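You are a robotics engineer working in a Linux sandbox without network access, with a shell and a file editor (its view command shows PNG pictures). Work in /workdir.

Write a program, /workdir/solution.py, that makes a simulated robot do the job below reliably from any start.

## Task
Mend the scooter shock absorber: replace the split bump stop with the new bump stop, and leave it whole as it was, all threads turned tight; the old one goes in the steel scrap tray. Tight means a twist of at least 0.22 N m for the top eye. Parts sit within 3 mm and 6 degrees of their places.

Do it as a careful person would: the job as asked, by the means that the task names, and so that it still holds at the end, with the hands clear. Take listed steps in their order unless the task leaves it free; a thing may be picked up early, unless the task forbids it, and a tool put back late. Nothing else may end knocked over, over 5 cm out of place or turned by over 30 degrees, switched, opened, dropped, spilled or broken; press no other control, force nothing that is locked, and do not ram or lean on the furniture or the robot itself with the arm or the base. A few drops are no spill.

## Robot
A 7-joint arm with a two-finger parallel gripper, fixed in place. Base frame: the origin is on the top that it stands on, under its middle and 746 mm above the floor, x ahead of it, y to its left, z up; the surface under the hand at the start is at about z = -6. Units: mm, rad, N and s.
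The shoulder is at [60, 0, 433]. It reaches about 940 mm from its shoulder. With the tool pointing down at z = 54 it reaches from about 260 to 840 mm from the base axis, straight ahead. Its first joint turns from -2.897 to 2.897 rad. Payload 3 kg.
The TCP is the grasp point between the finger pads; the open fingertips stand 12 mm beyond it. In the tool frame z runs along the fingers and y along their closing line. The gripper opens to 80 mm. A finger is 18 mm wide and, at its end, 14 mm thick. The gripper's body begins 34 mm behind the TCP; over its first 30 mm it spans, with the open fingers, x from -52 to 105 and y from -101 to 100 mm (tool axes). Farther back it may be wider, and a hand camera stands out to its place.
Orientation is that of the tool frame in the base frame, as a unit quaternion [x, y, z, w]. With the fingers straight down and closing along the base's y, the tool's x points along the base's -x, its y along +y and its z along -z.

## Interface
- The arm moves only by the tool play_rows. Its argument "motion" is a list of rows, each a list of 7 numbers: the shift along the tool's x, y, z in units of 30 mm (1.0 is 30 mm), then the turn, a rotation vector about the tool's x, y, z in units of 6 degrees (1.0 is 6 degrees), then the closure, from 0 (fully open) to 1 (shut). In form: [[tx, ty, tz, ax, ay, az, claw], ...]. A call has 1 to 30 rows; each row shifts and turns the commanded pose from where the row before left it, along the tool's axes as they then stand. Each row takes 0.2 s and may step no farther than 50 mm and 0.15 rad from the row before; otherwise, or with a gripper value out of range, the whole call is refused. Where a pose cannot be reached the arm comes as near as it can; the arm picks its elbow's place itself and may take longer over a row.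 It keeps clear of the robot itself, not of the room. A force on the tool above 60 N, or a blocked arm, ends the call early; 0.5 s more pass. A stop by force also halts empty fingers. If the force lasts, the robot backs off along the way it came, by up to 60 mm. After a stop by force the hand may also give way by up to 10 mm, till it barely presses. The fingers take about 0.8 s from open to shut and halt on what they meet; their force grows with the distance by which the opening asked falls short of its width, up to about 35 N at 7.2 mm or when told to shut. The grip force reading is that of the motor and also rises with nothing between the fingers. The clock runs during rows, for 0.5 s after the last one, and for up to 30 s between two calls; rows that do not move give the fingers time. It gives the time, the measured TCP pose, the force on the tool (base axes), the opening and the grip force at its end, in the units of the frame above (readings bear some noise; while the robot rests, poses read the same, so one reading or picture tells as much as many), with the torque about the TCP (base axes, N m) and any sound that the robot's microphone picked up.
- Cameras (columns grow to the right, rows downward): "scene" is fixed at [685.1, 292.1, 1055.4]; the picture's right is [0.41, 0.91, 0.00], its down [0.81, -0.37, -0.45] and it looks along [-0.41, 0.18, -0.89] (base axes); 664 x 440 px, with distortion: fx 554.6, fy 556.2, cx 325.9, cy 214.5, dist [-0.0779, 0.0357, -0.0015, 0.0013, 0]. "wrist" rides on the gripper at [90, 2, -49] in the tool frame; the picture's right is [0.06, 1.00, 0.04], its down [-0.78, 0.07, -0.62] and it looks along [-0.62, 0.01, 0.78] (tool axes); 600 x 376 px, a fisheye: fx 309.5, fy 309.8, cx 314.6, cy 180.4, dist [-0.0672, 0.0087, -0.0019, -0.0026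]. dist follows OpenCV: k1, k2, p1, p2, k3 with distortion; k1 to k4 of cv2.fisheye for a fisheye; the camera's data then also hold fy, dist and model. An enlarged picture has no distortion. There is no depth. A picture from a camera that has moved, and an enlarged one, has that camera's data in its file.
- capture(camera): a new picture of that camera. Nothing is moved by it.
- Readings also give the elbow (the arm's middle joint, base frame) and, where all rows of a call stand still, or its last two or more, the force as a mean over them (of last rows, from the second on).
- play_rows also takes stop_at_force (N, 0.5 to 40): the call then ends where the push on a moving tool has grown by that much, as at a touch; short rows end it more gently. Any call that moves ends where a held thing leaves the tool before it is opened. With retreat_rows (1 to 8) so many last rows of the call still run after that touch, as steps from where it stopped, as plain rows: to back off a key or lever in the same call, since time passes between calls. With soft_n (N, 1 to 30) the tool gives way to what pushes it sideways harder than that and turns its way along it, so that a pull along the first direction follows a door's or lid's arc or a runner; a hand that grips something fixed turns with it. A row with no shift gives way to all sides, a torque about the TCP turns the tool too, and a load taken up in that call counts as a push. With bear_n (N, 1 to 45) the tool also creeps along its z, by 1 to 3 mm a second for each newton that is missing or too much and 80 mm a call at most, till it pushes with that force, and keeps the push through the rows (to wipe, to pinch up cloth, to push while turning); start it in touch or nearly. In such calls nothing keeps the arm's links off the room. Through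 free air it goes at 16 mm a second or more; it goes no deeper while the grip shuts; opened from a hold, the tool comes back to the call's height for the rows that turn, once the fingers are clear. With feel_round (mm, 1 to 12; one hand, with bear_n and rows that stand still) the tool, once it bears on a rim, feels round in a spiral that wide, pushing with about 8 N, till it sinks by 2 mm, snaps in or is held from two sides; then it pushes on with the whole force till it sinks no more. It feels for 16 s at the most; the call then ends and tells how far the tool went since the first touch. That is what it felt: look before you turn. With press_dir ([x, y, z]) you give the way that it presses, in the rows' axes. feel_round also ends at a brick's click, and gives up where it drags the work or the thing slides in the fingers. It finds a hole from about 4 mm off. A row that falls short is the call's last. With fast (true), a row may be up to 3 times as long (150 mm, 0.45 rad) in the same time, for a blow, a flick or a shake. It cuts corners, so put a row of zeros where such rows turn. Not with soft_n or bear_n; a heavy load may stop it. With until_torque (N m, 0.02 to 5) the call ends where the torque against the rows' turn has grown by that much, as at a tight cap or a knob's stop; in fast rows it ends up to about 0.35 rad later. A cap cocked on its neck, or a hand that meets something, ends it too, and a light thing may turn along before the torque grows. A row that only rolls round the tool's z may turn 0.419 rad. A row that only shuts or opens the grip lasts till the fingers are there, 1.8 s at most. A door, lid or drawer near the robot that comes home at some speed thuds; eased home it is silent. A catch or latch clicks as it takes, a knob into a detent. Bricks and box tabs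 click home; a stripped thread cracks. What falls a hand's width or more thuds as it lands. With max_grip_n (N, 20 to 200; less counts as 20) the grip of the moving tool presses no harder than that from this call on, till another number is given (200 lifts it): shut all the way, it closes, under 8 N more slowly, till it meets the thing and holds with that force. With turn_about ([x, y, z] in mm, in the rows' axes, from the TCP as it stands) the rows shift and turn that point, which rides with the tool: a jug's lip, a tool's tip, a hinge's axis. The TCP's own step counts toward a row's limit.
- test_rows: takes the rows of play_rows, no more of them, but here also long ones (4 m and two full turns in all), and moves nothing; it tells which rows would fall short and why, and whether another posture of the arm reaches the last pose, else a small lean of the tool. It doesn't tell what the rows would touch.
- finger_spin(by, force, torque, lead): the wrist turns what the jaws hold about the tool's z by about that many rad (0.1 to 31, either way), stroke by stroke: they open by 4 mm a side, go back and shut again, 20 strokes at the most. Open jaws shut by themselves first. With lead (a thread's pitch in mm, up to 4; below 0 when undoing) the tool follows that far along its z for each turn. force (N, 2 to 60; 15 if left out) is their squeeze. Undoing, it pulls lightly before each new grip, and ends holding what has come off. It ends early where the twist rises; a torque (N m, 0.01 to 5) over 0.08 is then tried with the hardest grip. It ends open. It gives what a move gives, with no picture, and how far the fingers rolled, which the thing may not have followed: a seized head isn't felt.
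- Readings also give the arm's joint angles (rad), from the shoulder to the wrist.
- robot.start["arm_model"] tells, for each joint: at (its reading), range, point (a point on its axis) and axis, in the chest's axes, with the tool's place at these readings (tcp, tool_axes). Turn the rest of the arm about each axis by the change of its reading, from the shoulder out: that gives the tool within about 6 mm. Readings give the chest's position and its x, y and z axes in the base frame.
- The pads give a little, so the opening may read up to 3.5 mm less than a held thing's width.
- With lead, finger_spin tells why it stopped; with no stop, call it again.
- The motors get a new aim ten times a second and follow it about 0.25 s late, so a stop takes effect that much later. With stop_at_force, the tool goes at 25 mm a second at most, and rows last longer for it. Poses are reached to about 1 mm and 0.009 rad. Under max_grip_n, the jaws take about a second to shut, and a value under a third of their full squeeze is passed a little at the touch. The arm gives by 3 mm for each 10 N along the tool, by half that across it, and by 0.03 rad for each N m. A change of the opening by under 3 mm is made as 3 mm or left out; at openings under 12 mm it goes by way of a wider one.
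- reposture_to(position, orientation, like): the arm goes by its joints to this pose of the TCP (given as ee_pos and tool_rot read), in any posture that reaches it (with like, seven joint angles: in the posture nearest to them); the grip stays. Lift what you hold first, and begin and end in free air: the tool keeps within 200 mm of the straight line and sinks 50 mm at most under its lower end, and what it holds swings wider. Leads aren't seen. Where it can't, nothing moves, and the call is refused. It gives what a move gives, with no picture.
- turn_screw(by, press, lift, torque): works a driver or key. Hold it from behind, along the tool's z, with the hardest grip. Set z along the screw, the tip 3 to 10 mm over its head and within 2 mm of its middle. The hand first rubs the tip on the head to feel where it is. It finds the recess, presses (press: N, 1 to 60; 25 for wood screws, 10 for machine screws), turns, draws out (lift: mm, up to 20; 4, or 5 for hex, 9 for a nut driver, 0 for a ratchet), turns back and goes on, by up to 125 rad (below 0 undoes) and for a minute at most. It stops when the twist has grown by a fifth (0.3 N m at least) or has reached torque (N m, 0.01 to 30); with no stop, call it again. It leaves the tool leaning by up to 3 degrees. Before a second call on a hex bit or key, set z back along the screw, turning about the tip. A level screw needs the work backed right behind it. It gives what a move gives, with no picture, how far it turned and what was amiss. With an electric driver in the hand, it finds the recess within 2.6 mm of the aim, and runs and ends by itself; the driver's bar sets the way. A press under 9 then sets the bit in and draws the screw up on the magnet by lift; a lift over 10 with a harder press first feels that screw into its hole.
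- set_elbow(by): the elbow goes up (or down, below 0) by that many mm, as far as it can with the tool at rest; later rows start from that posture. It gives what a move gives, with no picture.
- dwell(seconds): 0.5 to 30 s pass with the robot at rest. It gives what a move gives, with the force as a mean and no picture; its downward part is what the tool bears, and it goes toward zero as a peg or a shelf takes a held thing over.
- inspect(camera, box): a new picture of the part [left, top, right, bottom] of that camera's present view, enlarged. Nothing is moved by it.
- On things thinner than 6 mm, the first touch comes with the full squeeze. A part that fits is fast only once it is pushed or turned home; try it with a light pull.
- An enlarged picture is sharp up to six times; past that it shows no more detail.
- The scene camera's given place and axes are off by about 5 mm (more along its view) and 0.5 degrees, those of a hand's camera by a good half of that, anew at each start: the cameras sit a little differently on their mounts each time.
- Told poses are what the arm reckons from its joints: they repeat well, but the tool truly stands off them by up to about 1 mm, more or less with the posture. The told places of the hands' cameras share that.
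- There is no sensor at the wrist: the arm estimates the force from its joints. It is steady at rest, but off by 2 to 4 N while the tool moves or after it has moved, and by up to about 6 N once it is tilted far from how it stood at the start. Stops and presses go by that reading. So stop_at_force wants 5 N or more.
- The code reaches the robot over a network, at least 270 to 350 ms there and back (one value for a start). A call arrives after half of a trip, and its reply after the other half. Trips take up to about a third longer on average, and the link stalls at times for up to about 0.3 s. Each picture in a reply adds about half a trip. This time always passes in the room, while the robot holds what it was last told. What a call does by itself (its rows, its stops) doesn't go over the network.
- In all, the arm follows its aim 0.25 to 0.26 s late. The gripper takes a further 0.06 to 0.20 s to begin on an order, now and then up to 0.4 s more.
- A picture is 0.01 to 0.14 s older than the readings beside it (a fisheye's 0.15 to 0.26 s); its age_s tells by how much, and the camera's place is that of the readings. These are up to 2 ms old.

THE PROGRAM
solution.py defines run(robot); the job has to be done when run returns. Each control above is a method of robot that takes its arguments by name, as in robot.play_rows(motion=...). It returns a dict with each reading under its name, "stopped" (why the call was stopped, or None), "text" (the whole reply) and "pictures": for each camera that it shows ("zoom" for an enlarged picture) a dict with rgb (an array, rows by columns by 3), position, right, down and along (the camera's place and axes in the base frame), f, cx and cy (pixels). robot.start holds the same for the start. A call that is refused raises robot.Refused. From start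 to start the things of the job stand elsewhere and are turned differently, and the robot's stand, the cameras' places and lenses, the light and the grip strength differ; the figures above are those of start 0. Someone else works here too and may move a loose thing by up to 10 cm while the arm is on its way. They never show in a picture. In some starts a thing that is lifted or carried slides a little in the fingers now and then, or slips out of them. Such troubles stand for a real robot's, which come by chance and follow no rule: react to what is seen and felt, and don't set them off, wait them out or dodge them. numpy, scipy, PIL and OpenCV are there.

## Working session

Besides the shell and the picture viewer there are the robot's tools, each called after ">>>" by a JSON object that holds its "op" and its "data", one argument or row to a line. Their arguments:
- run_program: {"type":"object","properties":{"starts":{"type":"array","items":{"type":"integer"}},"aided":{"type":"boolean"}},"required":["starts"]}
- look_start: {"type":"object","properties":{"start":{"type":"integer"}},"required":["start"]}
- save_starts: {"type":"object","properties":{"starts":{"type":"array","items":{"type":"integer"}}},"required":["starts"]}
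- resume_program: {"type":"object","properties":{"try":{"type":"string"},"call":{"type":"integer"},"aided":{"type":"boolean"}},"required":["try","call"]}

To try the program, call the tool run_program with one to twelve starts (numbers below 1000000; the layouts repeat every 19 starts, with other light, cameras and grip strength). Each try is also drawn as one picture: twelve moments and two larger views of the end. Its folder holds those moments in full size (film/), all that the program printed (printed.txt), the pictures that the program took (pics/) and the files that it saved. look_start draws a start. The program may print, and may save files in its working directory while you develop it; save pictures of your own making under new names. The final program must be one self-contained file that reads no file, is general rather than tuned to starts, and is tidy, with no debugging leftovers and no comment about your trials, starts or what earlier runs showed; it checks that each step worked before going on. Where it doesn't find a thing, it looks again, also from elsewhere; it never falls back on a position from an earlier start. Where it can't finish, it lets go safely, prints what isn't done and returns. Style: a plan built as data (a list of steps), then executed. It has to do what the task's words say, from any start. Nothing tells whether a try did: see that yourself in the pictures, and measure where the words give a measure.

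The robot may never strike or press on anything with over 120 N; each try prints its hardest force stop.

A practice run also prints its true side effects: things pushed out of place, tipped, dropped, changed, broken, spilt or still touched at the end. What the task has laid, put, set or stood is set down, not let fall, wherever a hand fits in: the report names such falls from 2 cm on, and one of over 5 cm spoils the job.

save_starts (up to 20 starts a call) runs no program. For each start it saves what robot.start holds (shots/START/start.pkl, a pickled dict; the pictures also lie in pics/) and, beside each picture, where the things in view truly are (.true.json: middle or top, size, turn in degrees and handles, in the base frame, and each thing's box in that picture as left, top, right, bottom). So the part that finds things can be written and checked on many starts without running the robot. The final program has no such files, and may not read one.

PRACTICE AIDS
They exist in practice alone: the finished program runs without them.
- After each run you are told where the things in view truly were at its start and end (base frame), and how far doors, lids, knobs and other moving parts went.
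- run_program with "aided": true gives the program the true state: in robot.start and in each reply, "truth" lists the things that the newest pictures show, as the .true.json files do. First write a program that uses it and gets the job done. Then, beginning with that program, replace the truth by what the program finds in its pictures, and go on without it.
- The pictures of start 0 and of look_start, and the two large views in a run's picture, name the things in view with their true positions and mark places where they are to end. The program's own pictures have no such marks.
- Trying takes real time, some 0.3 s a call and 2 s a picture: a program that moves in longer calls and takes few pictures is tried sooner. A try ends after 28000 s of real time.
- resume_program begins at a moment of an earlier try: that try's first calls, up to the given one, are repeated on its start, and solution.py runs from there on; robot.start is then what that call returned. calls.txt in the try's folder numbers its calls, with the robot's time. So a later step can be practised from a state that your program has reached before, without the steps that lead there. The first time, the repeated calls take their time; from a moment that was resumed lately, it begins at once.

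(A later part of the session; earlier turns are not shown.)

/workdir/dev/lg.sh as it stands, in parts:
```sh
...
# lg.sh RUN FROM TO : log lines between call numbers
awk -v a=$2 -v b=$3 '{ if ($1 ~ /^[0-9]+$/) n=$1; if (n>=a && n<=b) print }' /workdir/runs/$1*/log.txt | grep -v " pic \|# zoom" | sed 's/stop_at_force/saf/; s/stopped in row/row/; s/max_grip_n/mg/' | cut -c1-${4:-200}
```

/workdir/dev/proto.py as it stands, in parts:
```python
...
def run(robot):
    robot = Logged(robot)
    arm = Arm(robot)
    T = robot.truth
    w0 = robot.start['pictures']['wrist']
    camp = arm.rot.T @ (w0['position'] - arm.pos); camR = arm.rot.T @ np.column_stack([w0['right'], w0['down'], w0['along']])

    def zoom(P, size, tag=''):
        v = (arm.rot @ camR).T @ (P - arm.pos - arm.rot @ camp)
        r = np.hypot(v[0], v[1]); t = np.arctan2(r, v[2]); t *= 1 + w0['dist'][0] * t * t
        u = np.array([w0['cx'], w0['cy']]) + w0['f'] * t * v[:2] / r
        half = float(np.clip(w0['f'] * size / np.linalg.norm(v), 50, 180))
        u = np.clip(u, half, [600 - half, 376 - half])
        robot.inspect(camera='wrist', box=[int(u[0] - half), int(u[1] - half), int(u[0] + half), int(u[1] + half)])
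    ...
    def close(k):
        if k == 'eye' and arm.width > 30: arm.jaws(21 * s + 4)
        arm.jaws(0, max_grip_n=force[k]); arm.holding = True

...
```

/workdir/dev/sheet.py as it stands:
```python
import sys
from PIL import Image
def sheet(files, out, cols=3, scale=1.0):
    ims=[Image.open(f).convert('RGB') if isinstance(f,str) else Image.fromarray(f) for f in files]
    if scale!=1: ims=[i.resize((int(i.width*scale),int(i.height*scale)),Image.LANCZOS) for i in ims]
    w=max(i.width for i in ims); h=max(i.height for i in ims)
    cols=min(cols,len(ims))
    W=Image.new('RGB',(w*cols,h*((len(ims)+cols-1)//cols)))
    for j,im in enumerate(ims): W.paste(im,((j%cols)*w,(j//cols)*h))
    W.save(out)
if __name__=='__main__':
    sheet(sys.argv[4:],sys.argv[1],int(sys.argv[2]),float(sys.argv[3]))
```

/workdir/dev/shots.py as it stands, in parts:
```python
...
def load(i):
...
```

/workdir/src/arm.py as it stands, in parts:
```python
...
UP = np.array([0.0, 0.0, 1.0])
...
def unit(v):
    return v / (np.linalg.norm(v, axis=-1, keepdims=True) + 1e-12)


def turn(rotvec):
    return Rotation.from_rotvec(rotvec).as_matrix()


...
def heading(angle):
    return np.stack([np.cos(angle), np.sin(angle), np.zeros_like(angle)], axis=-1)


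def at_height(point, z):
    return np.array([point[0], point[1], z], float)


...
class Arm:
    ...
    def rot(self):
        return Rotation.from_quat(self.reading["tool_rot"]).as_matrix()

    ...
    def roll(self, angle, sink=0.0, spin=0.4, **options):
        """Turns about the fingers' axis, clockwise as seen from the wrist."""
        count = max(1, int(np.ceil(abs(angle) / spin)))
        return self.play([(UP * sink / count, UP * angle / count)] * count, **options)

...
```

>>> {"op": "run_program", "data": {
  "starts": [1,2,6,8,9,14,16,26],
  "aided": true
}}

```text
start 1: the program ran to its end; ended at 485 s after 240 calls; force stops 1, the hardest at 63 N; side effects: sh eye is still touched; picture: runs/011_start1/film.png
truly, at the start (base frame, mm): spring seat middle [259.0, 435.0, 66.0], turned 40.0 degrees; new bump stop middle [359.0, 384.0, 8.0], turned 151.0 degrees; dust sleeve middle [259.0, 435.0, 107.0], turned 40.0 degrees; coil spring middle [259.0, 435.0, 111.0], turned 40.0 degrees; top plate middle [259.0, 435.0, 157.0], turned 40.0 degrees; top eye middle [259.0, 435.0, 188.0], turned 79.0 degrees; scrap top [382.0, 715.0, 2.0], turned 38.0 degrees
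truly, at the end (base frame, mm): spring seat middle [259.0, 435.0, 66.0], turned 40.0 degrees; dust sleeve middle [259.0, 434.0, 107.0], turned 40.0 degrees; coil spring middle [260.0, 435.0, 111.0], turned 43.0 degrees; top plate middle [259.0, 435.0, 156.0], turned 39.0 degrees; top eye middle [259.0, 435.0, 187.0], turned -40.0 degrees; split bump stop middle [373.0, 695.0, 12.0], turned -146.0 degrees; scrap top [382.0, 715.0, 2.0], turned 38.0 degrees; leaflet middle [34.0, 516.0, 127.0], turned 53.0 degrees; steel scrap tray middle [382.0, 715.0, 10.0], turned 38.0 degrees
slipped

start 2: the program ran to its end; ended at 584 s after 282 calls; force stops 0; side effects: none; picture: runs/011_start2/film.png
truly, at the start (base frame, mm): spring seat middle [175.0, 371.0, 56.0], turned 41.0 degrees; new bump stop middle [276.0, 514.0, 1.0], turned 111.0 degrees; dust sleeve middle [175.0, 371.0, 94.0], turned 41.0 degrees; coil spring middle [175.0, 371.0, 97.0], turned 41.0 degrees; top plate middle [175.0, 371.0, 140.0], turned 41.0 degrees; top eye middle [175.0, 371.0, 169.0], turned -79.0 degrees; scrap top [320.0, 384.0, -3.0], turned 63.0 degrees
truly, at the end (base frame, mm): spring seat middle [175.0, 371.0, 56.0], turned 42.0 degrees; dust sleeve middle [174.0, 371.0, 94.0], turned 44.0 degrees; coil spring middle [174.0, 372.0, 97.0], turned 45.0 degrees; top plate middle [176.0, 371.0, 140.0], turned 33.0 degrees; top eye middle [175.0, 371.0, 168.0], turned -2.0 degrees; split bump stop middle [325.0, 392.0, 5.0], turned 20.0 degrees; scrap top [320.0, 384.0, -3.0], turned 63.0 degrees; leaflet middle [29.0, 490.0, 122.0], turned 42.0 degrees; steel scrap tray middle [320.0, 384.0, 5.0], turned 63.0 degrees
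done

start 6: the program ran to its end; ended at 135 s after 74 calls; force stops 0; side effects: none; picture: runs/011_start6/film.png
truly, at the start (base frame, mm): spring seat middle [277.0, 506.0, 60.0], turned 41.0 degrees; new bump stop middle [294.0, 442.0, 3.0], turned -140.0 degrees; coil spring middle [277.0, 506.0, 103.0], turned 41.0 degrees; top plate middle [277.0, 506.0, 148.0], turned 41.0 degrees; top eye middle [277.0, 506.0, 177.0], turned 41.0 degrees; scrap top [418.0, 668.0, -2.0], turned -105.0 degrees
truly, at the end (base frame, mm): spring seat middle [277.0, 506.0, 60.0], turned 41.0 degrees; new bump stop middle [294.0, 442.0, 3.0], turned -140.0 degrees; coil spring middle [277.0, 506.0, 103.0], turned 41.0 degrees; top plate middle [277.0, 506.0, 148.0], turned 41.0 degrees; top eye middle [277.0, 506.0, 183.0], turned -157.0 degrees; scrap top [418.0, 668.0, -2.0], turned -105.0 degrees; leaflet middle [83.0, 755.0, 120.0], turned 52.0 degrees; steel scrap tray middle [418.0, 668.0, 6.0], turned -105.0 degrees
slipped

start 8: the program ran to its end; ended at 516 s after 257 calls; force stops 1, the hardest at 61 N; side effects: sh eye is still touched; picture: runs/011_start8/film.png
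truly, at the start (base frame, mm): spring seat middle [262.0, 387.0, 58.0], turned 50.0 degrees; new bump stop middle [426.0, 481.0, 6.0], turned -125.0 degrees; dust sleeve middle [262.0, 387.0, 94.0], turned 50.0 degrees; coil spring middle [262.0, 387.0, 98.0], turned 50.0 degrees; top plate middle [262.0, 387.0, 138.0], turned 50.0 degrees; top eye middle [262.0, 387.0, 165.0], turned 50.0 degrees; scrap top [493.0, 593.0, 1.0], turned -64.0 degrees; leaflet middle [146.0, 604.0, 127.0], turned 59.0 degrees; steel scrap tray middle [493.0, 593.0, 9.0], turned -64.0 degrees
truly, at the end (base frame, mm): spring seat middle [261.0, 388.0, 58.0], turned 50.0 degrees; dust sleeve middle [261.0, 387.0, 94.0], turned 49.0 degrees; coil spring middle [262.0, 387.0, 97.0], turned 50.0 degrees; top plate middle [262.0, 387.0, 138.0], turned 51.0 degrees; top eye middle [262.0, 387.0, 165.0], turned -32.0 degrees; split bump stop middle [490.0, 590.0, 10.0], turned -145.0 degrees; scrap top [493.0, 593.0, 1.0], turned -64.0 degrees; leaflet middle [146.0, 604.0, 127.0], turned 59.0 degrees; steel scrap tray middle [493.0, 593.0, 10.0], turned -64.0 degrees
slipped

start 9: the program ran to its end; ended at 329 s after 167 calls; force stops 0; side effects: none; picture: runs/011_start9/film.png
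truly, at the start (base frame, mm): spring seat middle [105.0, 429.0, 61.0], turned 50.0 degrees; new bump stop middle [100.0, 572.0, 4.0], turned -43.0 degrees; coil spring middle [105.0, 429.0, 104.0], turned 50.0 degrees; top plate middle [105.0, 429.0, 148.0], turned 50.0 degrees; top eye middle [105.0, 429.0, 177.0], turned 50.0 degrees; scrap top [328.0, 579.0, -1.0], turned -154.0 degrees; leaflet middle [-61.0, 594.0, 139.0], turned 49.0 degrees
truly, at the end (base frame, mm): spring seat middle [105.0, 429.0, 61.0], turned 50.0 degrees; new bump stop middle [105.0, 429.0, 110.0], turned -85.0 degrees; steel stop ring middle [60.0, 359.0, 7.0], turned 17.0 degrees; dust sleeve middle [300.0, 249.0, 30.0], turned 35.0 degrees; coil spring middle [400.0, 299.0, 34.0], turned 24.0 degrees; top plate middle [350.0, 399.0, 1.0], turned 36.0 degrees; top eye middle [451.0, 439.0, 19.0], turned -114.0 degrees; split bump stop middle [331.0, 591.0, 8.0], turned 48.0 degrees; scrap top [328.0, 580.0, -1.0], turned -154.0 degrees; leaflet middle [-61.0, 594.0, 139.0], turned 49.0 degrees; steel scrap tray middle [328.0, 580.0, 7.0], turned -154.0 degrees
slipped

start 14: the program ran to its end; ended at 145 s after 74 calls; force stops 0; side effects: none; picture: runs/011_start14/film.png
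truly, at the start (base frame, mm): spring seat middle [240.0, 497.0, 61.0], turned 49.0 degrees; new bump stop middle [482.0, 552.0, 1.0], turned -89.0 degrees; dust sleeve middle [240.0, 497.0, 103.0], turned 49.0 degrees; coil spring middle [240.0, 497.0, 107.0], turned 49.0 degrees; top plate middle [240.0, 497.0, 154.0], turned 49.0 degrees; top eye middle [240.0, 497.0, 185.0], turned 49.0 degrees; scrap top [366.0, 648.0, -5.0], turned -180.0 degrees; fork oil bottle cap middle [-368.0, 355.0, 154.0], turned 8.0 degrees; fork oil bottle middle [-368.0, 355.0, 76.0], turned 8.0 degrees
truly, at the end (base frame, mm): spring seat middle [240.0, 497.0, 61.0], turned 49.0 degrees; new bump stop middle [482.0, 552.0, 1.0], turned -89.0 degrees; dust sleeve middle [240.0, 497.0, 103.0], turned 49.0 degrees; coil spring middle [240.0, 497.0, 107.0], turned 49.0 degrees; top plate middle [240.0, 497.0, 154.0], turned 49.0 degrees; top eye middle [181.0, 242.0, 3.0], turned 80.0 degrees; scrap top [366.0, 648.0, -5.0], turned -180.0 degrees; steel scrap tray middle [366.0, 648.0, 3.0], turned -180.0 degrees
slipped

start 16: the program ran to its end; ended at 128 s after 67 calls; force stops 0; side effects: none; picture: runs/011_start16/film.png
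truly, at the start (base frame, mm): spring seat middle [394.0, 87.0, 62.0], turned -2.0 degrees; new bump stop middle [454.0, 8.0, 4.0], turned -28.0 degrees; dust sleeve middle [394.0, 87.0, 102.0], turned -2.0 degrees; coil spring middle [394.0, 87.0, 106.0], turned -2.0 degrees; top plate middle [394.0, 87.0, 151.0], turned -2.0 degrees; top eye middle [394.0, 87.0, 183.0], turned 25.0 degrees; scrap top [545.0, -40.0, -2.0], turned -133.0 degrees
truly, at the end (base frame, mm): spring seat middle [394.0, 87.0, 62.0], turned -2.0 degrees; new bump stop middle [454.0, 8.0, 4.0], turned -28.0 degrees; dust sleeve middle [394.0, 87.0, 102.0], turned -2.0 degrees; coil spring middle [394.0, 87.0, 106.0], turned -2.0 degrees; top plate middle [394.0, 87.0, 151.0], turned -2.0 degrees; top eye middle [705.0, -10.0, 6.0], turned 118.0 degrees; scrap top [545.0, -40.0, -2.0], turned -133.0 degrees; steel scrap tray middle [545.0, -40.0, 6.0], turned -133.0 degrees
slipped

start 26: the program ran to its end; ended at 503 s after 243 calls; force stops 0; side effects: none; picture: runs/011_start26/film.png
truly, at the start (base frame, mm): spring seat middle [196.0, 340.0, 56.0], turned 43.0 degrees; new bump stop middle [445.0, 502.0, 4.0], turned -142.0 degrees; dust sleeve middle [196.0, 340.0, 93.0], turned 43.0 degrees; coil spring middle [196.0, 340.0, 97.0], turned 43.0 degrees; top plate middle [196.0, 340.0, 139.0], turned 43.0 degrees; top eye middle [196.0, 340.0, 167.0], turned 27.0 degrees; scrap top [295.0, 271.0, -1.0], turned 54.0 degrees; leaflet middle [120.0, 591.0, 123.0], turned 41.0 degrees
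truly, at the end (base frame, mm): spring seat middle [196.0, 340.0, 56.0], turned 43.0 degrees; coil spring middle [196.0, 340.0, 97.0], turned 43.0 degrees; top plate middle [196.0, 340.0, 138.0], turned 43.0 degrees; top eye middle [196.0, 340.0, 166.0], turned -43.0 degrees; split bump stop middle [290.0, 283.0, 7.0], turned 81.0 degrees; scrap top [295.0, 271.0, -1.0], turned 54.0 degrees; steel scrap tray middle [295.0, 271.0, 7.0], turned 54.0 degrees; leaflet middle [120.0, 591.0, 123.0], turned 41.0 degrees
done
```

```bash
cd /workdir; for d in runs/01[1-9]*; do echo $d; grep "MOVED\|SLIP\|STUCK\|SHIFTED\|TIGHT\|# turns\|limit" $d/log.txt | cut -c1-120; done
```

```text
runs/011_start1
   # turns 2.8362402007462713
237 [29] until_torque=0.5 t=481 p=[262.4,457.6,196.9] y=-117.5 tl=2.2 F=[-1.9,13.0,1.7] Tz=-0.23 w=0.0 g=42 stopped in r
   # SLIPPED
runs/011_start14
   # turns 4.432571860598142
   # SLIPPED
runs/011_start16
   # turns 3.84512501165298
   # SLIPPED
runs/011_start2
   # turns 4.295658737554836
   # MOVED spring
   # SHIFTED [-1.  2.  0.]
   # SHIFTED [-1. -2.  0.]
   # TIGHT deg 1693.1358369659897 s 0.930802204531537 -0.11 base 42.0
   # TIGHT deg 1694.3963552138036 s 0.930802204531537 -0.62 base 42.0
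   # TIGHT deg 1695.4274258444514 s 0.930802204531537 -0.62 base 42.0
runs/011_start26
   # turns 2.988470782853807
   # SHIFTED [1. 3. 0.]
   # TIGHT deg 1401.3711874033736 s 0.9124311083894672 0.48 base 43.0
   # TIGHT deg 1400.3855695130092 s 0.9124311083894672 0.51 base 43.0
runs/011_start6
   # turns 4.445646740876977
   # SLIPPED
runs/011_start8
   # turns 3.9085460875333804
   # SHIFTED [ 0. -2.  0.]
   # STUCK
   # SHIFTED [1. 2. 0.]
254 [29] until_torque=0.5 t=511 p=[259.3,410.5,173.3] y=-104.9 tl=2.1 F=[0.1,7.2,-1.3] Tz=-0.14 w=0.0 g=34 stopped in ro
   # SLIPPED
runs/011_start9
   # turns 4.968495330158516
   # SLIPPED
```

```bash
cd /workdir && for s in 6 14 16 9 1 8; do echo == $s; grep -v " pic \|# zoom\|# clear" runs/011_start$s/log.txt | grep -B5 SLIPPED | sed 's/stop_at_force/saf/; s/stopped in row/row/; s/max_grip_n/mg/'| cut -c1-330 | grep -v SLIPPED; done; for s in 6 14 16; do grep "# eye" runs/011_start$s/log.txt | tail -1; done;  grep "# ring" runs/011_start9/log.txt | tail -1
```

```text
== 6
68 [3] t=127 p=[277.2,506.7,197.0] y=21.6 tl=0.1 F=[0.3,0.5,-1.5] Tz=-0.04 w=20.3 g=60 
   # turns 4.445646740876977
69 [3] t=128 p=[276.6,506.2,214.8] y=21.4 tl=0.4 F=[-1.6,-0.1,-0.3] Tz=0.02 w=19.6 g=60 
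   # eye [277.0, 506.0, 183.0] yaw -159.0 tilt 0 [159.0, 206.0] inhand [ 0.4  0.2 31.8]
71 [20] t=130 p=[216.4,485.5,214.8] y=-0.3 tl=0.4 F=[-0.1,0.8,0.3] Tz=-0.07 w=0.0 g=42 row 3: the held thing left the tool; the commanded pose is now the measured one
== 14
68 [3] t=134 p=[240.2,497.9,204.2] y=24.7 tl=0.4 F=[3.2,1.8,-2.1] Tz=0.02 w=21.3 g=46 
   # turns 4.432571860598142
69 [3] t=135 p=[239.6,496.8,223.2] y=24.6 tl=0.1 F=[-0.3,0.0,-0.8] Tz=-0.04 w=21.3 g=46 
   # eye [239.0, 496.0, 213.0] yaw -155.0 tilt 0 [188.0, 238.0] inhand [-0.9  0.5 10.2]
71 [27] t=140 p=[307.6,308.5,223.2] y=-83.7 tl=0.3 F=[-0.1,-0.2,-0.9] Tz=-0.07 w=0.0 g=32 heard: thud,thud | row 14: the held thing left the tool; the commanded pose is now the measured one
== 16
61 [3] t=116 p=[393.9,87.0,201.6] y=-30.9 tl=0.2 F=[-0.5,0.6,-1.9] Tz=0.01 w=20.7 g=42 
   # turns 3.84512501165298
62 [3] t=118 p=[393.5,87.1,218.7] y=-30.9 tl=0.3 F=[-0.2,0.3,-1.4] Tz=-0.09 w=20.7 g=42 
   # eye [394.0, 87.0, 209.0] yaw -31.0 tilt 0 [185.0, 233.0] inhand [ 0.5 -0.2  9.7]
64 [25] t=123 p=[710.3,30.6,191.7] y=-160.1 tl=0.3 F=[-1.6,0.5,-0.8] Tz=0.01 w=0.0 g=33 heard: thud | row 19: the held thing left the tool; the commanded pose is now the measured one
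== 9
   # ring [248.0, 350.0, 0.0] yaw 39.0 tilt 0 [-5.0, 5.0] inhand [-0.4 -0.7 54.3]
161 [11] saf=8 t=318 p=[247.2,350.0,9.4] y=-107.2 tl=0.3 F=[0.5,-0.5,1.2] Tz=-0.03 w=43.5 g=0 
162 [1] mg=30 t=320 p=[247.2,350.0,9.4] y=-107.2 tl=0.3 F=[0.3,-0.6,1.4] Tz=-0.03 w=23.0 g=26 
   # ring [248.0, 351.0, 0.0] yaw 38.0 tilt 0 [-5.0, 5.0] inhand [-1.2 -0.4  9.4]
164 [20] t=324 p=[166.2,394.9,204.3] y=-100.8 tl=0.1 F=[-0.7,-2.6,1.1] Tz=-0.07 w=5.9 g=0 heard: thud | row 13: the held thing left the tool; the commanded pose is now the measured one
== 1
233 [8] t=471 p=[258.6,435.0,195.2] y=20.0 tl=0.5 F=[-0.6,0.9,0.3] Tz=-0.12 w=43.7 g=0 
234 [1] t=472 p=[259.3,434.8,195.3] y=19.7 tl=0.5 F=[0.4,-0.4,1.2] Tz=-0.07 w=24.7 g=0 
235 [1] mg=200 t=474 p=[259.4,434.6,195.2] y=19.8 tl=0.5 F=[0.7,-0.1,1.3] Tz=0.04 w=20.9 g=54 
236 [5] t=476 p=[256.0,440.6,194.9] y=-76.2 tl=0.9 F=[-4.0,16.4,1.1] Tz=1.16 w=30.8 g=54 
237 [29] until_torque=0.5 t=481 p=[262.4,457.6,196.9] y=-117.5 tl=2.2 F=[-1.9,13.0,1.7] Tz=-0.23 w=0.0 g=42 row 16: the force on the tool passed its limit at 63 N (the readings are from after the stop); the commanded pose is now the measured one
== 8
250 [8] t=504 p=[263.0,388.9,171.7] y=17.1 tl=0.4 F=[1.1,0.0,0.4] Tz=-0.12 w=44.5 g=0 
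251 [1] t=505 p=[262.9,388.9,171.6] y=16.6 tl=0.4 F=[0.5,0.2,-0.3] Tz=-0.07 w=22.5 g=0 
252 [1] mg=200 t=506 p=[263.0,387.6,171.5] y=16.6 tl=0.3 F=[0.4,-4.6,0.9] Tz=-0.13 w=18.5 g=50 
253 [5] t=508 p=[260.5,394.0,170.6] y=-79.1 tl=0.5 F=[-6.6,15.0,0.3] Tz=0.73 w=30.4 g=50 
254 [29] until_torque=0.5 t=511 p=[259.3,410.5,173.3] y=-104.9 tl=2.1 F=[0.1,7.2,-1.3] Tz=-0.14 w=0.0 g=34 row 10: the force on the tool passed its limit at 61 N (the readings are from after the stop); the commanded pose is now the measured one
   # eye [277.0, 506.0, 183.0] yaw -157.0 tilt 0 [159.0, 206.0] inhand [ 60.3 -20.7  32.2]
   # eye [181.0, 242.0, 3.0] yaw 80.0 tilt 93 [-11.0, 18.0] inhand [ 53.1 132.9 220.1]
   # eye [705.0, -10.0, 6.0] yaw 118.0 tilt 93 [-8.0, 20.0] inhand [ 19.  -37.5 185.5]
   # ring [60.0, 359.0, 7.0] yaw 17.0 tilt 90 [-10.0, 24.0] inhand [ 54.9  97.3 197.5]
```

```bash
cd /workdir && grep -ho "heard: [a-z, ]*" runs/011*/log.txt | sort | uniq -c; for s in 2 26; do grep -v " pic \|# zoom\|# clear" runs/011_start$s/log.txt | grep -B9 -A4 -m1 TIGHT | grep -v "g=0" | sed 's/stop_at_force/saf/; s/stopped in row/row/; s/max_grip_n/mg/'| cut -c1-140; done; grep -B2 -A3 "MOVED" runs/011_start2/log.txt | grep spring| cut -c1-130; for s in 1 2 8 26; do echo == $s; grep -A1 "zoom over rod\|zoom lifted\|zoom gripped" runs/011_start$s/log.txt | grep inhand | python3 -c "
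import sys,re
for l in sys.stdin:
    m=re.search(r'# (\w+) .*tilt (\d+).*inhand \[(.*)\]',l); print(m[1],'t'+m[2],','.join('%.1f'%float(x) for x in m[3].split()),end=' | ')
print()"; grep "# gap" runs/011_start$s/log.txt | tr -d '\n#' | sed 's/  */ /g'; echo; done
```

```text
      2 heard: thud 
      1 heard: thud,thud 
268 [1] mg=200 t=549 p=[177.1,372.8,173.9] y=26.9 tl=0.2 F=[-0.6,-1.0,0.0] Tz=-0.13 w=19.3 g=58 
269 [30] until_torque=0.5 t=556 p=[176.3,371.2,173.4] y=-59.0 tl=0.0 F=[3.8,-5.7,-0.2] Tz=-0.11 w=19.3 g=58 
270 [30] until_torque=0.5 t=563 p=[174.7,371.5,173.1] y=-144.3 tl=0.0 F=[-3.9,-7.4,-0.2] Tz=-0.04 w=19.3 g=58 
271 [3] until_torque=0.5 t=564 p=[174.7,371.6,173.0] y=-153.0 tl=0.0 F=[-3.4,-7.2,0.2] Tz=0.07 w=19.3 g=58 
275 [1] mg=200 t=572 p=[176.1,372.5,174.2] y=26.7 tl=0.2 F=[0.7,-3.3,-0.9] Tz=-0.04 w=19.3 g=58 
276 [30] until_torque=0.5 t=577 p=[176.3,372.3,174.0] y=-0.3 tl=0.1 F=[-1.3,-1.3,0.8] Tz=-0.11 w=19.3 g=58 row 11: the torque grew by the am
   # TIGHT deg 1693.1358369659897 s 0.930802204531537 -0.11 base 42.0
277 [30] until_torque=0.5 t=578 p=[176.3,372.3,173.9] y=-1.6 tl=0.2 F=[-3.1,1.4,-0.1] Tz=-0.62 w=19.3 g=58 row 2: the torque grew by the amo
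   # TIGHT deg 1694.3963552138036 s 0.930802204531537 -0.62 base 42.0
278 [30] until_torque=0.5 t=579 p=[176.3,372.3,173.9] y=-2.6 tl=0.3 F=[-1.7,-0.9,-1.2] Tz=-0.62 w=19.3 g=58 row 3: the torque grew by the am
   # TIGHT deg 1695.4274258444514 s 0.930802204531537 -0.62 base 42.0
231 [1] mg=200 t=484 p=[195.4,339.6,173.4] y=22.8 tl=0.5 F=[-2.1,2.5,2.4] Tz=0.0 w=18.9 g=56 
232 [8] t=487 p=[197.4,340.5,172.8] y=-157.3 tl=0.1 F=[4.8,3.7,3.0] Tz=0.22 w=18.9 g=56 
236 [1] mg=200 t=494 p=[195.3,339.6,171.9] y=22.7 tl=0.3 F=[1.6,0.1,2.2] Tz=-0.02 w=18.9 g=56 
237 [5] t=496 p=[196.2,340.3,171.9] y=-73.4 tl=0.2 F=[2.2,4.4,1.4] Tz=1.09 w=29.3 g=56 
238 [29] until_torque=0.5 t=497 p=[196.3,340.2,171.9] y=-73.2 tl=0.1 F=[-0.6,-2.8,4.3] Tz=0.48 w=29.0 g=56 row 2: the torque grew by the amo
   # TIGHT deg 1401.3711874033736 s 0.9124311083894672 0.48 base 43.0
239 [30] until_torque=0.5 t=498 p=[196.4,340.2,171.8] y=-72.2 tl=0.2 F=[-0.7,-1.5,2.7] Tz=0.51 w=28.6 g=56 row 2: the torque grew by the amo
   # TIGHT deg 1400.3855695130092 s 0.9124311083894672 0.51 base 43.0
   # eye [196.0, 340.0, 166.0] yaw -43.0 tilt 0 [144.0, 188.0] inhand [0.1 0.4 5.8]
   # zoom hover spring
   # spring [553.0, 498.0, 30.0] yaw 34.0 tilt 0 [-7.0, 66.0] inhand [-61.6 -51.4  84.8]
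   # MOVED spring
== 1
eye t0 0.5,-0.2,8.5 | plate t0 0.8,-0.7,7.5 | spring t0 0.8,-0.1,34.3 | sleeve t0 1.2,0.1,37.2 | ring t0 0.6,0.1,11.2 | old t0 -4.2,-0.4,4.7 | old t41 -3.8,-0.3,4.7 | new t0 0.1,-0.1,11.3 | new t0 0.2,0.0,10.9 | ring t0 0.2,0.0,11.4 | ring t0 0.0,-0.5,11.3 | sleeve t0 0.4,0.2,36.6 | sleeve t0 -0.1,-0.1,36.5 | spring t0 -0.8,-0.6,36.8 | spring t0 -1.2,-0.3,36.7 | plate t0 -0.2,-0.4,7.2 | plate t1 -0.6,0.2,7.5 | eye t0 1.3,-0.2,9.3 | eye t0 1.0,-0.3,9.6 | 
 gap new 13.6 gap ring -0.2 gap sleeve 0.3 gap spring 2.8 gap plate -0.8 gap eye 5.3
== 2
eye t0 -2.2,0.8,10.1 | plate t0 -0.1,-0.1,8.0 | spring t0 -0.2,-0.0,28.3 | sleeve t0 1.1,-0.6,32.2 | ring t0 0.2,-0.3,11.0 | old t0 -2.0,0.1,4.5 | old t26 -1.1,-0.6,8.3 | new t0 1.8,0.3,12.1 | new t0 2.3,0.4,12.2 | ring t0 1.4,0.5,7.7 | ring t0 1.9,-0.1,8.5 | sleeve t0 2.1,0.4,30.6 | sleeve t0 2.1,-0.5,31.3 | spring t0 3.1,0.1,27.0 | spring t0 3.8,-1.0,28.1 | plate t0 -1.7,-0.1,10.1 | plate t1 0.3,0.4,9.8 | eye t0 2.7,0.7,6.5 | eye t0 3.1,-0.4,6.7 | 
 gap new 9.9 gap ring -0.2 gap sleeve 0.1 gap spring -0.5 gap plate 1.6 gap eye 5.6
== 8
eye t0 -0.4,0.5,8.0 | plate t0 0.3,-0.4,8.8 | spring t0 -0.5,-0.0,26.3 | sleeve t0 0.8,-0.4,27.8 | ring t0 1.2,0.3,10.1 | old t0 -2.2,-0.1,4.6 | old t42 -1.6,0.1,3.8 | new t0 1.7,0.4,10.0 | new t0 1.7,0.4,10.4 | ring t0 1.3,0.5,9.6 | ring t0 0.6,0.1,8.9 | sleeve t0 0.0,-0.0,27.9 | sleeve t0 -0.3,0.4,27.0 | spring t0 0.4,-0.0,26.0 | spring t0 0.7,-0.1,26.4 | plate t0 0.5,-0.2,9.7 | plate t0 0.5,0.5,9.8 | eye t0 0.9,-0.1,8.4 | eye t0 2.0,0.1,8.5 | 
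 gap new 7.7 gap ring 0.0 gap sleeve 58.0 gap spring -0.5 gap plate 1.1 gap eye 5.4
== 26
eye t0 -0.5,0.3,8.6 | plate t0 -0.6,0.1,8.7 | spring t0 0.1,-0.6,28.0 | sleeve t0 -0.6,-0.5,29.9 | ring t0 -0.9,-0.1,8.7 | old t0 -3.4,0.3,2.6 | old t41 -4.0,-0.4,2.6 | new t0 -1.3,0.4,10.0 | new t0 -1.1,-0.2,10.0 | ring t0 1.3,0.0,7.4 | ring t0 1.8,-0.6,7.2 | sleeve t0 -0.9,0.2,29.7 | sleeve t0 -1.2,-0.4,29.4 | spring t0 -0.4,0.5,28.8 | spring t0 -0.7,-0.4,29.1 | plate t0 -1.5,-0.1,6.5 | plate t0 -1.3,0.2,6.9 | eye t1 -0.2,-0.3,7.5 | eye t0 -0.3,-0.5,7.8 | 
 gap new 8.0 gap ring -1.5 gap sleeve -0.1 gap spring 0.9 gap plate -1.7 gap eye 4.1
```

```bash
cd /workdir
cat > src/vision.py <<'EOF'


class View:
    """A picture with its camera; `mount` corrects the camera's place and turn in its own axes."""

    def __init__(self, picture, mount=np.zeros(6)):
        axes = np.column_stack([picture["right"], picture["down"], picture["along"]])
        self.axes = Rotation.from_matrix(axes).as_matrix()
        self.position = picture["position"] + self.axes @ mount[:3]
        self.axes = self.axes @ turn(mount[3:])
        self.focal = np.array([picture["f"], picture.get("fy", picture["f"])])
        self.centre = np.array([picture["cx"], picture["cy"]])
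        self.lens, self.dist = picture.get("model"), picture.get("dist")
        self.size = np.array(picture["rgb"].shape[1::-1])
        lab = cv2.cvtColor(np.asarray(picture["rgb"], np.float32) / 255.0, cv2.COLOR_RGB2Lab)
        self.lab = cv2.GaussianBlur(lab, (0, 0), 0.8)

    def local(self, points):
        return (points - self.position) @ self.axes

    def pixels(self, local):
        """Pixels of points given in the camera's axes."""
        flat, depth = local[..., :2], local[..., 2:]
        side = np.linalg.norm(flat, axis=-1, keepdims=True) + 1e-9
        if self.lens == "fisheye":
            angle = np.arctan2(side, depth)
            bend = np.polyval([*self.dist[::-1], 1.0], np.minimum(angle, 1.2) ** 2)
            return self.centre + self.focal * flat / side * angle * bend
        flat = flat / np.maximum(depth, 0.2 * side)
        if self.dist is not None:
            k1, k2, p1, p2, k3 = self.dist
            r2 = np.minimum((flat ** 2).sum(axis=-1, keepdims=True), 1.2)
            skew = np.array([p2, p1])
            flat = flat * (np.polyval([k3, k2, k1, 1.0], r2) + 2 * (flat @ skew)[..., None]) + r2 * skew
        return self.centre + self.focal * flat

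    def project(self, points):
        return self.pixels(self.local(points))

    def on_level(self, pixel, z):
        """The point at height z that a pixel shows."""
        slope = (pixel - self.centre) / self.focal
        for _ in range(12):
            angle = np.linalg.norm(slope) + 1e-9
            ray = np.r_[slope, angle / np.tan(angle) if self.lens == "fisheye" else 1.0]
            slope = slope + (pixel - self.pixels(ray)) / self.focal
        ray = self.axes @ unit(ray)
        return self.position + ray * (z - self.position[2]) / min(ray[2], -0.02)

    def shows(self, pixels, margin=3.0):
        inside = np.all((pixels > margin) & (pixels < self.size - 1 - margin), axis=-1)
        if self.lens == "fisheye":
            inside &= np.linalg.norm(pixels - self.centre, axis=-1) < 0.97 * self.focal[0] - margin
        return inside

    def density(self, point):
        """Pixels to the millimetre at a point."""
        across = unit(np.cross(point - self.position, self.axes[:, 1]))
        return float(np.linalg.norm(self.project(point + across) - self.project(point)))

    def read(self, image, points):
        """Values of a map of this picture at points in the room; NaN where they are out of view."""
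        pixels = self.project(points)
        col, row = np.moveaxis(np.clip(np.rint(pixels), 0, self.size - 1).astype(int), -1, 0)
        values = image[row, col].astype(float)
        values[~self.shows(pixels)] = np.nan
        return values


class Solid:
    """A convex prism or cone: its faces, and samples of the edges that a picture may show."""

    def __init__(self, radius, bottom, top, sides=48, top_radius=None, bore=None, flanks=True,
                 stretch=1.0, rot=np.eye(3), at=(0.0, 0.0, 0.0)):
        spokes = heading((np.arange(sides) + 0.5) * 2 * np.pi / sides) * [1.0, stretch, 1.0]
        low = spokes * radius + UP * bottom
        high = spokes * (top_radius or radius) + UP * top
        walls = unit(np.cross(np.roll(low, -1, axis=0) - low, high - low))
        rims = [(low, -UP, walls), (high, UP, walls)]
        if bore:
            rims += [(spokes * bore + UP * bottom, -UP, -UP), (spokes * bore + UP * top, UP, UP)]
        rounded = sides > 8
        lines = [(rim, np.roll(rim, -1, axis=0), one, other, 0.0, 1 if rounded else 40 // sides)
                 for rim, one, other in rims]
        if flanks:
            count = int(np.clip(6 * (top - bottom) / radius, 1, 16))
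            lines.append((low, high, walls, np.roll(walls, 1, axis=0), float(rounded), count))
        edges = np.concatenate([
            np.stack(np.broadcast_arrays(start + (end - start) * (i + 0.5) / count, unit(end - start),
                                         one, other, smooth), axis=1)
            for start, end, one, other, smooth, count in lines])
        self.points = edges[:, 0] @ rot.T + at
        self.tangents = edges[:, 1] @ rot.T
        self.faces = edges[:, 2:4] @ rot.T
        self.smooth = edges[:, 4, 0] > 0
        self.normals = np.vstack([walls, -UP, UP]) @ rot.T
        self.offsets = np.r_[(walls * low).sum(axis=1), -bottom, top] + self.normals @ at

    def facing(self, eye):
        front = np.einsum("nfk,nk->nf", self.faces, eye - self.points) > 0
        return np.where(self.smooth, front[:, 0] != front[:, 1], front.any(axis=1))

    def hides(self, points, eye, margin):
        """Whether the sight lines from the points to the eye pass through this solid."""
        rate = unit(eye - points) @ self.normals.T + 1e-9
        reach = (self.offsets + margin - points @ self.normals.T) / rate
        enter = np.where(rate < 0, reach, 0.0).max(axis=1)
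        return enter + 0.5 < np.where(rate > 0, reach, np.inf).min(axis=1)


def block(length, breadth, bottom, top, **place):
    return Solid(length / np.sqrt(2.0), bottom, top, sides=4, stretch=breadth / length, **place)


class Body:
    """Solids at a place, with a turn and a size."""

    def __init__(self, solids, pos, rot=np.eye(3), scale=1.0):
        self.solids, self.pos, self.rot, self.scale = solids, np.array(pos, float), rot, scale

    @property
    def axis(self):
        return self.rot[:, 2]

    def place(self, points):
        return self.pos + self.scale * np.asarray(points) @ self.rot.T

    def own(self, points):
        return (points - self.pos) @ self.rot / self.scale

    def moved(self, shift=np.zeros(3), rot=np.eye(3), about=None):
        about = self.pos if about is None else about
        return Body(self.solids, about + rot @ (self.pos - about) + shift, rot @ self.rot, self.scale)

    def hull(self):
        return self.place(np.vstack([solid.points for solid in self.solids]))

    def hides(self, points, eye, margin=1.0):
        return np.any([solid.hides(self.own(points), self.own(eye), margin) for solid in self.solids], axis=0)

    def outline(self, eye, screens=()):
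        """Edge samples and their directions, in the body's own axes, that are seen from `eye`."""
        points, tangents = [], []
        for solid in self.solids:
            seen = np.flatnonzero(solid.facing(self.own(eye)))
            for other in self.solids:
                if other is not solid:
                    seen = seen[~other.hides(solid.points[seen], self.own(eye), -0.05)]
            for screen in screens:
                seen = seen[~screen.hides(self.place(solid.points[seen]), eye)]
            points.append(solid.points[seen])
            tangents.append(solid.tangents[seen])
        return np.vstack(points), np.vstack(tangents)


def drawn(view, body, screens=()):
    """A body's visible edge samples with their pixels and their normals in the picture."""
    points, tangents = body.outline(view.position, screens)
    pixels = view.project(body.place(points))
    along = unit(view.project(body.place(points + 0.05 * tangents)) - pixels)
    return points, pixels, along[:, ::-1] * [1.0, -1.0]


def nearest_edges(view, pixels, normals, reach):
    """For each pixel, the offset of the likeliest edge along its normal and how distinct that is."""
    offsets = np.arange(-np.ceil(reach) - 2, np.ceil(reach) + 3)
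    along = normals[:, ::-1] * [1.0, -1.0]
    profile = 0.0
    for aside in (-3.0, -1.5, 0.0, 1.5, 3.0):
        grid = (pixels + along * aside)[:, None] + normals[:, None] * offsets[:, None]
        profile = profile + cv2.remap(view.lab, grid.astype(np.float32), None, cv2.INTER_LINEAR,
                                      borderMode=cv2.BORDER_REPLICATE) / 5.0
    slope = np.linalg.norm(profile[:, 2:] - profile[:, :-2], axis=2) / 2.0
    before, here, after = slope[:, :-2], slope[:, 1:-1], slope[:, 2:]
    distinct = np.where((here >= before) & (here > after), here ** 2 / (here ** 2 + 1.0), 0.0)
    best = (np.arange(len(pixels)), (distinct * np.exp(-(offsets[2:-2] / reach) ** 2)).argmax(axis=1))
    fraction = (after - before)[best] / np.maximum(2 * (2 * here - before - after)[best], 1e-6)
    return offsets[2:-2][best[1]] + np.clip(fraction, -0.5, 0.5), distinct[best]


def support(view, body, screens=(), tolerance=0.5):
    """The share of a body's edges that the picture shows where they should be."""
    _, pixels, normals = drawn(view, body, screens)
    shown = view.shows(pixels)
    if shown.sum() < max(12, 0.4 * len(shown)):
        return 0.0
    reach = max(1.5, tolerance * view.density(body.pos))
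    offset, distinct = nearest_edges(view, pixels[shown], normals[shown], reach)
    return float(np.mean((np.abs(offset) < reach) * np.clip(2 * distinct - 0.4, 0, 1)))


def snap(views, body, spread, reaches=(2.5, 1.5, 1.0, 0.6, 0.4, 0.4), frame=np.eye(3), screens=()):
    """Pulls a body's edges onto those of the pictures.

    `spread` tells how far its shift and turn (in the axes `frame`), its size and the camera's
    mount may be off. Returns the fitted body and the change of the mount.
    """
    spread = np.r_[spread, np.zeros(13 - len(spread))]
    free = np.flatnonzero(spread)
    change = np.zeros(13)

    def changed(by):
        return Body(body.solids, body.pos + frame @ by[:3], turn(frame @ by[3:6]) @ body.rot,
                    body.scale * (1 + by[6]))

    def seen(view, points, by):
        return view.pixels((view.local(changed(by).place(points)) - by[7:10]) @ turn(by[10:]))

    for reach in reaches:
        rows, wants = [np.eye(len(free))], [-change[free] / spread[free]]
        for view in views:
            points, pixels, normals = drawn(view, changed(change), screens)
            shown = view.shows(pixels)
            if not shown.any():
                continue
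            points, normals = points[shown], normals[shown]
            pixels = seen(view, points, change)
            span = max(2.0, reach * view.density(body.pos))
            offset, distinct = nearest_edges(view, pixels, normals, span)
            weight = np.sqrt(distinct / (1 + (2 * offset / span) ** 2)) / span
            slopes = [((seen(view, points, change + 0.01 * spread * np.eye(13)[i]) - pixels) * normals).sum(axis=1)
                      for i in free]
            rows.append(100 * np.column_stack(slopes) * weight[:, None])
            wants.append(offset * weight)
        change[free] += spread[free] * np.linalg.lstsq(np.vstack(rows), np.concatenate(wants), rcond=None)[0]
    return changed(change), change[7:]


def slide(view, guesses, radius, cell=0.8, screens=()):
    """Slides each guessed body's outline over the picture; returns (score, body, pixel), best first."""
    zoom = min(1.0, 1.0 / (cell * view.density(guesses[0].pos)))
    lab = cv2.resize(view.lab, None, fx=zoom, fy=zoom, interpolation=cv2.INTER_AREA)
    gx, gy = (cv2.Sobel(lab, cv2.CV_32F, *order, scale=0.125) for order in ((1, 0), (0, 1)))
    slopes = [np.linalg.norm(gx * np.cos(a) + gy * np.sin(a), axis=2) for a in np.arange(12) * np.pi / 12]
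    span = int(radius * view.density(guesses[0].pos) * zoom) + 1
    maps = []
    for i, slope in enumerate(slopes):
        edge = np.maximum(slope - 2 * slopes[i - 6] - 0.3, 0.0).astype(np.float32)
        maps.append(np.pad(cv2.GaussianBlur(edge / (edge + 1.5), (0, 0), 0.7), span))
    found = []
    for body in guesses:
        _, pixels, normals = drawn(view, body, screens)
        shown = view.shows(pixels, 1.0 / zoom)
        bins = np.rint(np.arctan2(normals[:, 1], normals[:, 0]) * 12 / np.pi).astype(int) % 12
        score = np.zeros((2 * span + 1, 2 * span + 1), np.float32)
        for (col, row), i in zip(((pixels[shown] + 0.5) * zoom).astype(int), bins[shown]):
            score += maps[i][row:row + 2 * span + 1, col:col + 2 * span + 1]
        best = np.array(np.unravel_index(score.argmax(), score.shape))[::-1]
        found.append((score.max() / max(shown.sum(), 0.7 * len(shown), 1), body,
                      view.project(body.pos) + (best - span) / zoom))
    return sorted(found, key=lambda entry: -entry[0])
EOF
cat > dev/data.py <<'EOF'
import pickle, re, sys, glob, os
import numpy as np, cv2
sys.path.insert(0,'/workdir/dev')
from sheet import sheet
def lib(*names):
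    g={'__name__':'lib'}
    for n in names: exec(compile(open(f'/workdir/src/{n}.py').read(),n+'.py','exec'),g)
    return g
def rec(run,n):
    r=pickle.load(open(f'/workdir/runs/{run}/c{n:03d}.pkl','rb'))
    r['pic']['rgb']=cv2.imdecode(r['pic']['rgb'],1); r['n']=n
    r['T']={t['name']:t for t in (r['truth'] or [])}
    return r
def tagged(run,tag):
    out=[];n=None
    for l in open(f'/workdir/runs/{run}/log.txt'):
        m=re.match(r'(\d+) pic',l)
        if m: n=int(m[1])
        if l.strip()=='# zoom '+tag: out.append(rec(run,n))
    return out
def overlay(g,rgb,view,bodies,screens=(),col=(0,255,0)):
    im=np.ascontiguousarray(rgb).copy()
    for b in bodies:
        _,px,nm=g['drawn'](view,b,screens)
        for p,n in zip(px,nm):
            t=n[::-1]*[1,-1]*1.5
            if np.abs(p).max()<5000: cv2.line(im,tuple(np.rint((p-t)*16).astype(int).tolist()),tuple(np.rint((p+t)*16).astype(int).tolist()),col,1,cv2.LINE_AA,4)
    return im
RUNS=['008_start0']+[f'011_start{i}' for i in (1,2,6,8,9,14,16,26)]
EOF
cat > dev/t1.py <<'EOF'
from data import *
g=lib('arm','vision'); globals().update({k:v for k,v in g.items() if k[0]!='_'})
SIDE=turn([np.pi/2,0,0])
def eye(z): return [Solid(12,z,z+13.5,sides=6), Solid(15,-10,10,bore=8,rot=SIDE,at=(0,0,z+31))]
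M=[block(84,70,0,8),Solid(23.5,146,155.5),Solid(25,52,60,flanks=False)]+eye(157.5)
spring=Solid(22,60,146)
ims=[]
for run in RUNS[:1]:
    rs=tagged(run,'survey'); T={}
    for r in rs: T.update(r['T'])
    tb=T['new bump stop']['foot_top_z'][0]; s=(T['top plate']['foot_top_z'][1]-tb)/157.5
    b=Body(M,at_height(T['top eye']['centre'],tb),turn(UP*np.radians(T['top eye']['yaw'])),s)
    vs=[View(r['pic']) for r in rs]
    scr=[Body([spring],b.pos,b.rot,s)]
    b2,m=snap(vs,b,[1,1,.3,0,0,.03,.005,3,3,3,.005,.005,.005],reaches=(5,4,3,2,1.5,1,1),screens=scr)
    print(run,s,b2.pos,b2.scale,m)
    for r in rs[:3]: ims.append(overlay(g,r['pic']['rgb'],View(r['pic'],m),[b2],scr))
sheet(ims,'/workdir/dev/a.png',3,1.1)
EOF
cd dev && python3 t1.py
```

```text
Traceback (most recent call last):
  File "/workdir/dev/t1.py", line 5, in <module>
    M=[block(84,70,0,8),Solid(23.5,146,155.5),Solid(25,52,60,flanks=False)]+eye(157.5)
       ~~~~~^^^^^^^^^^^
  File "vision.py", line 112, in block
  File "vision.py", line 89, in __init__
NameError: name 'i' is not defined. Did you mean: 'id'?
```

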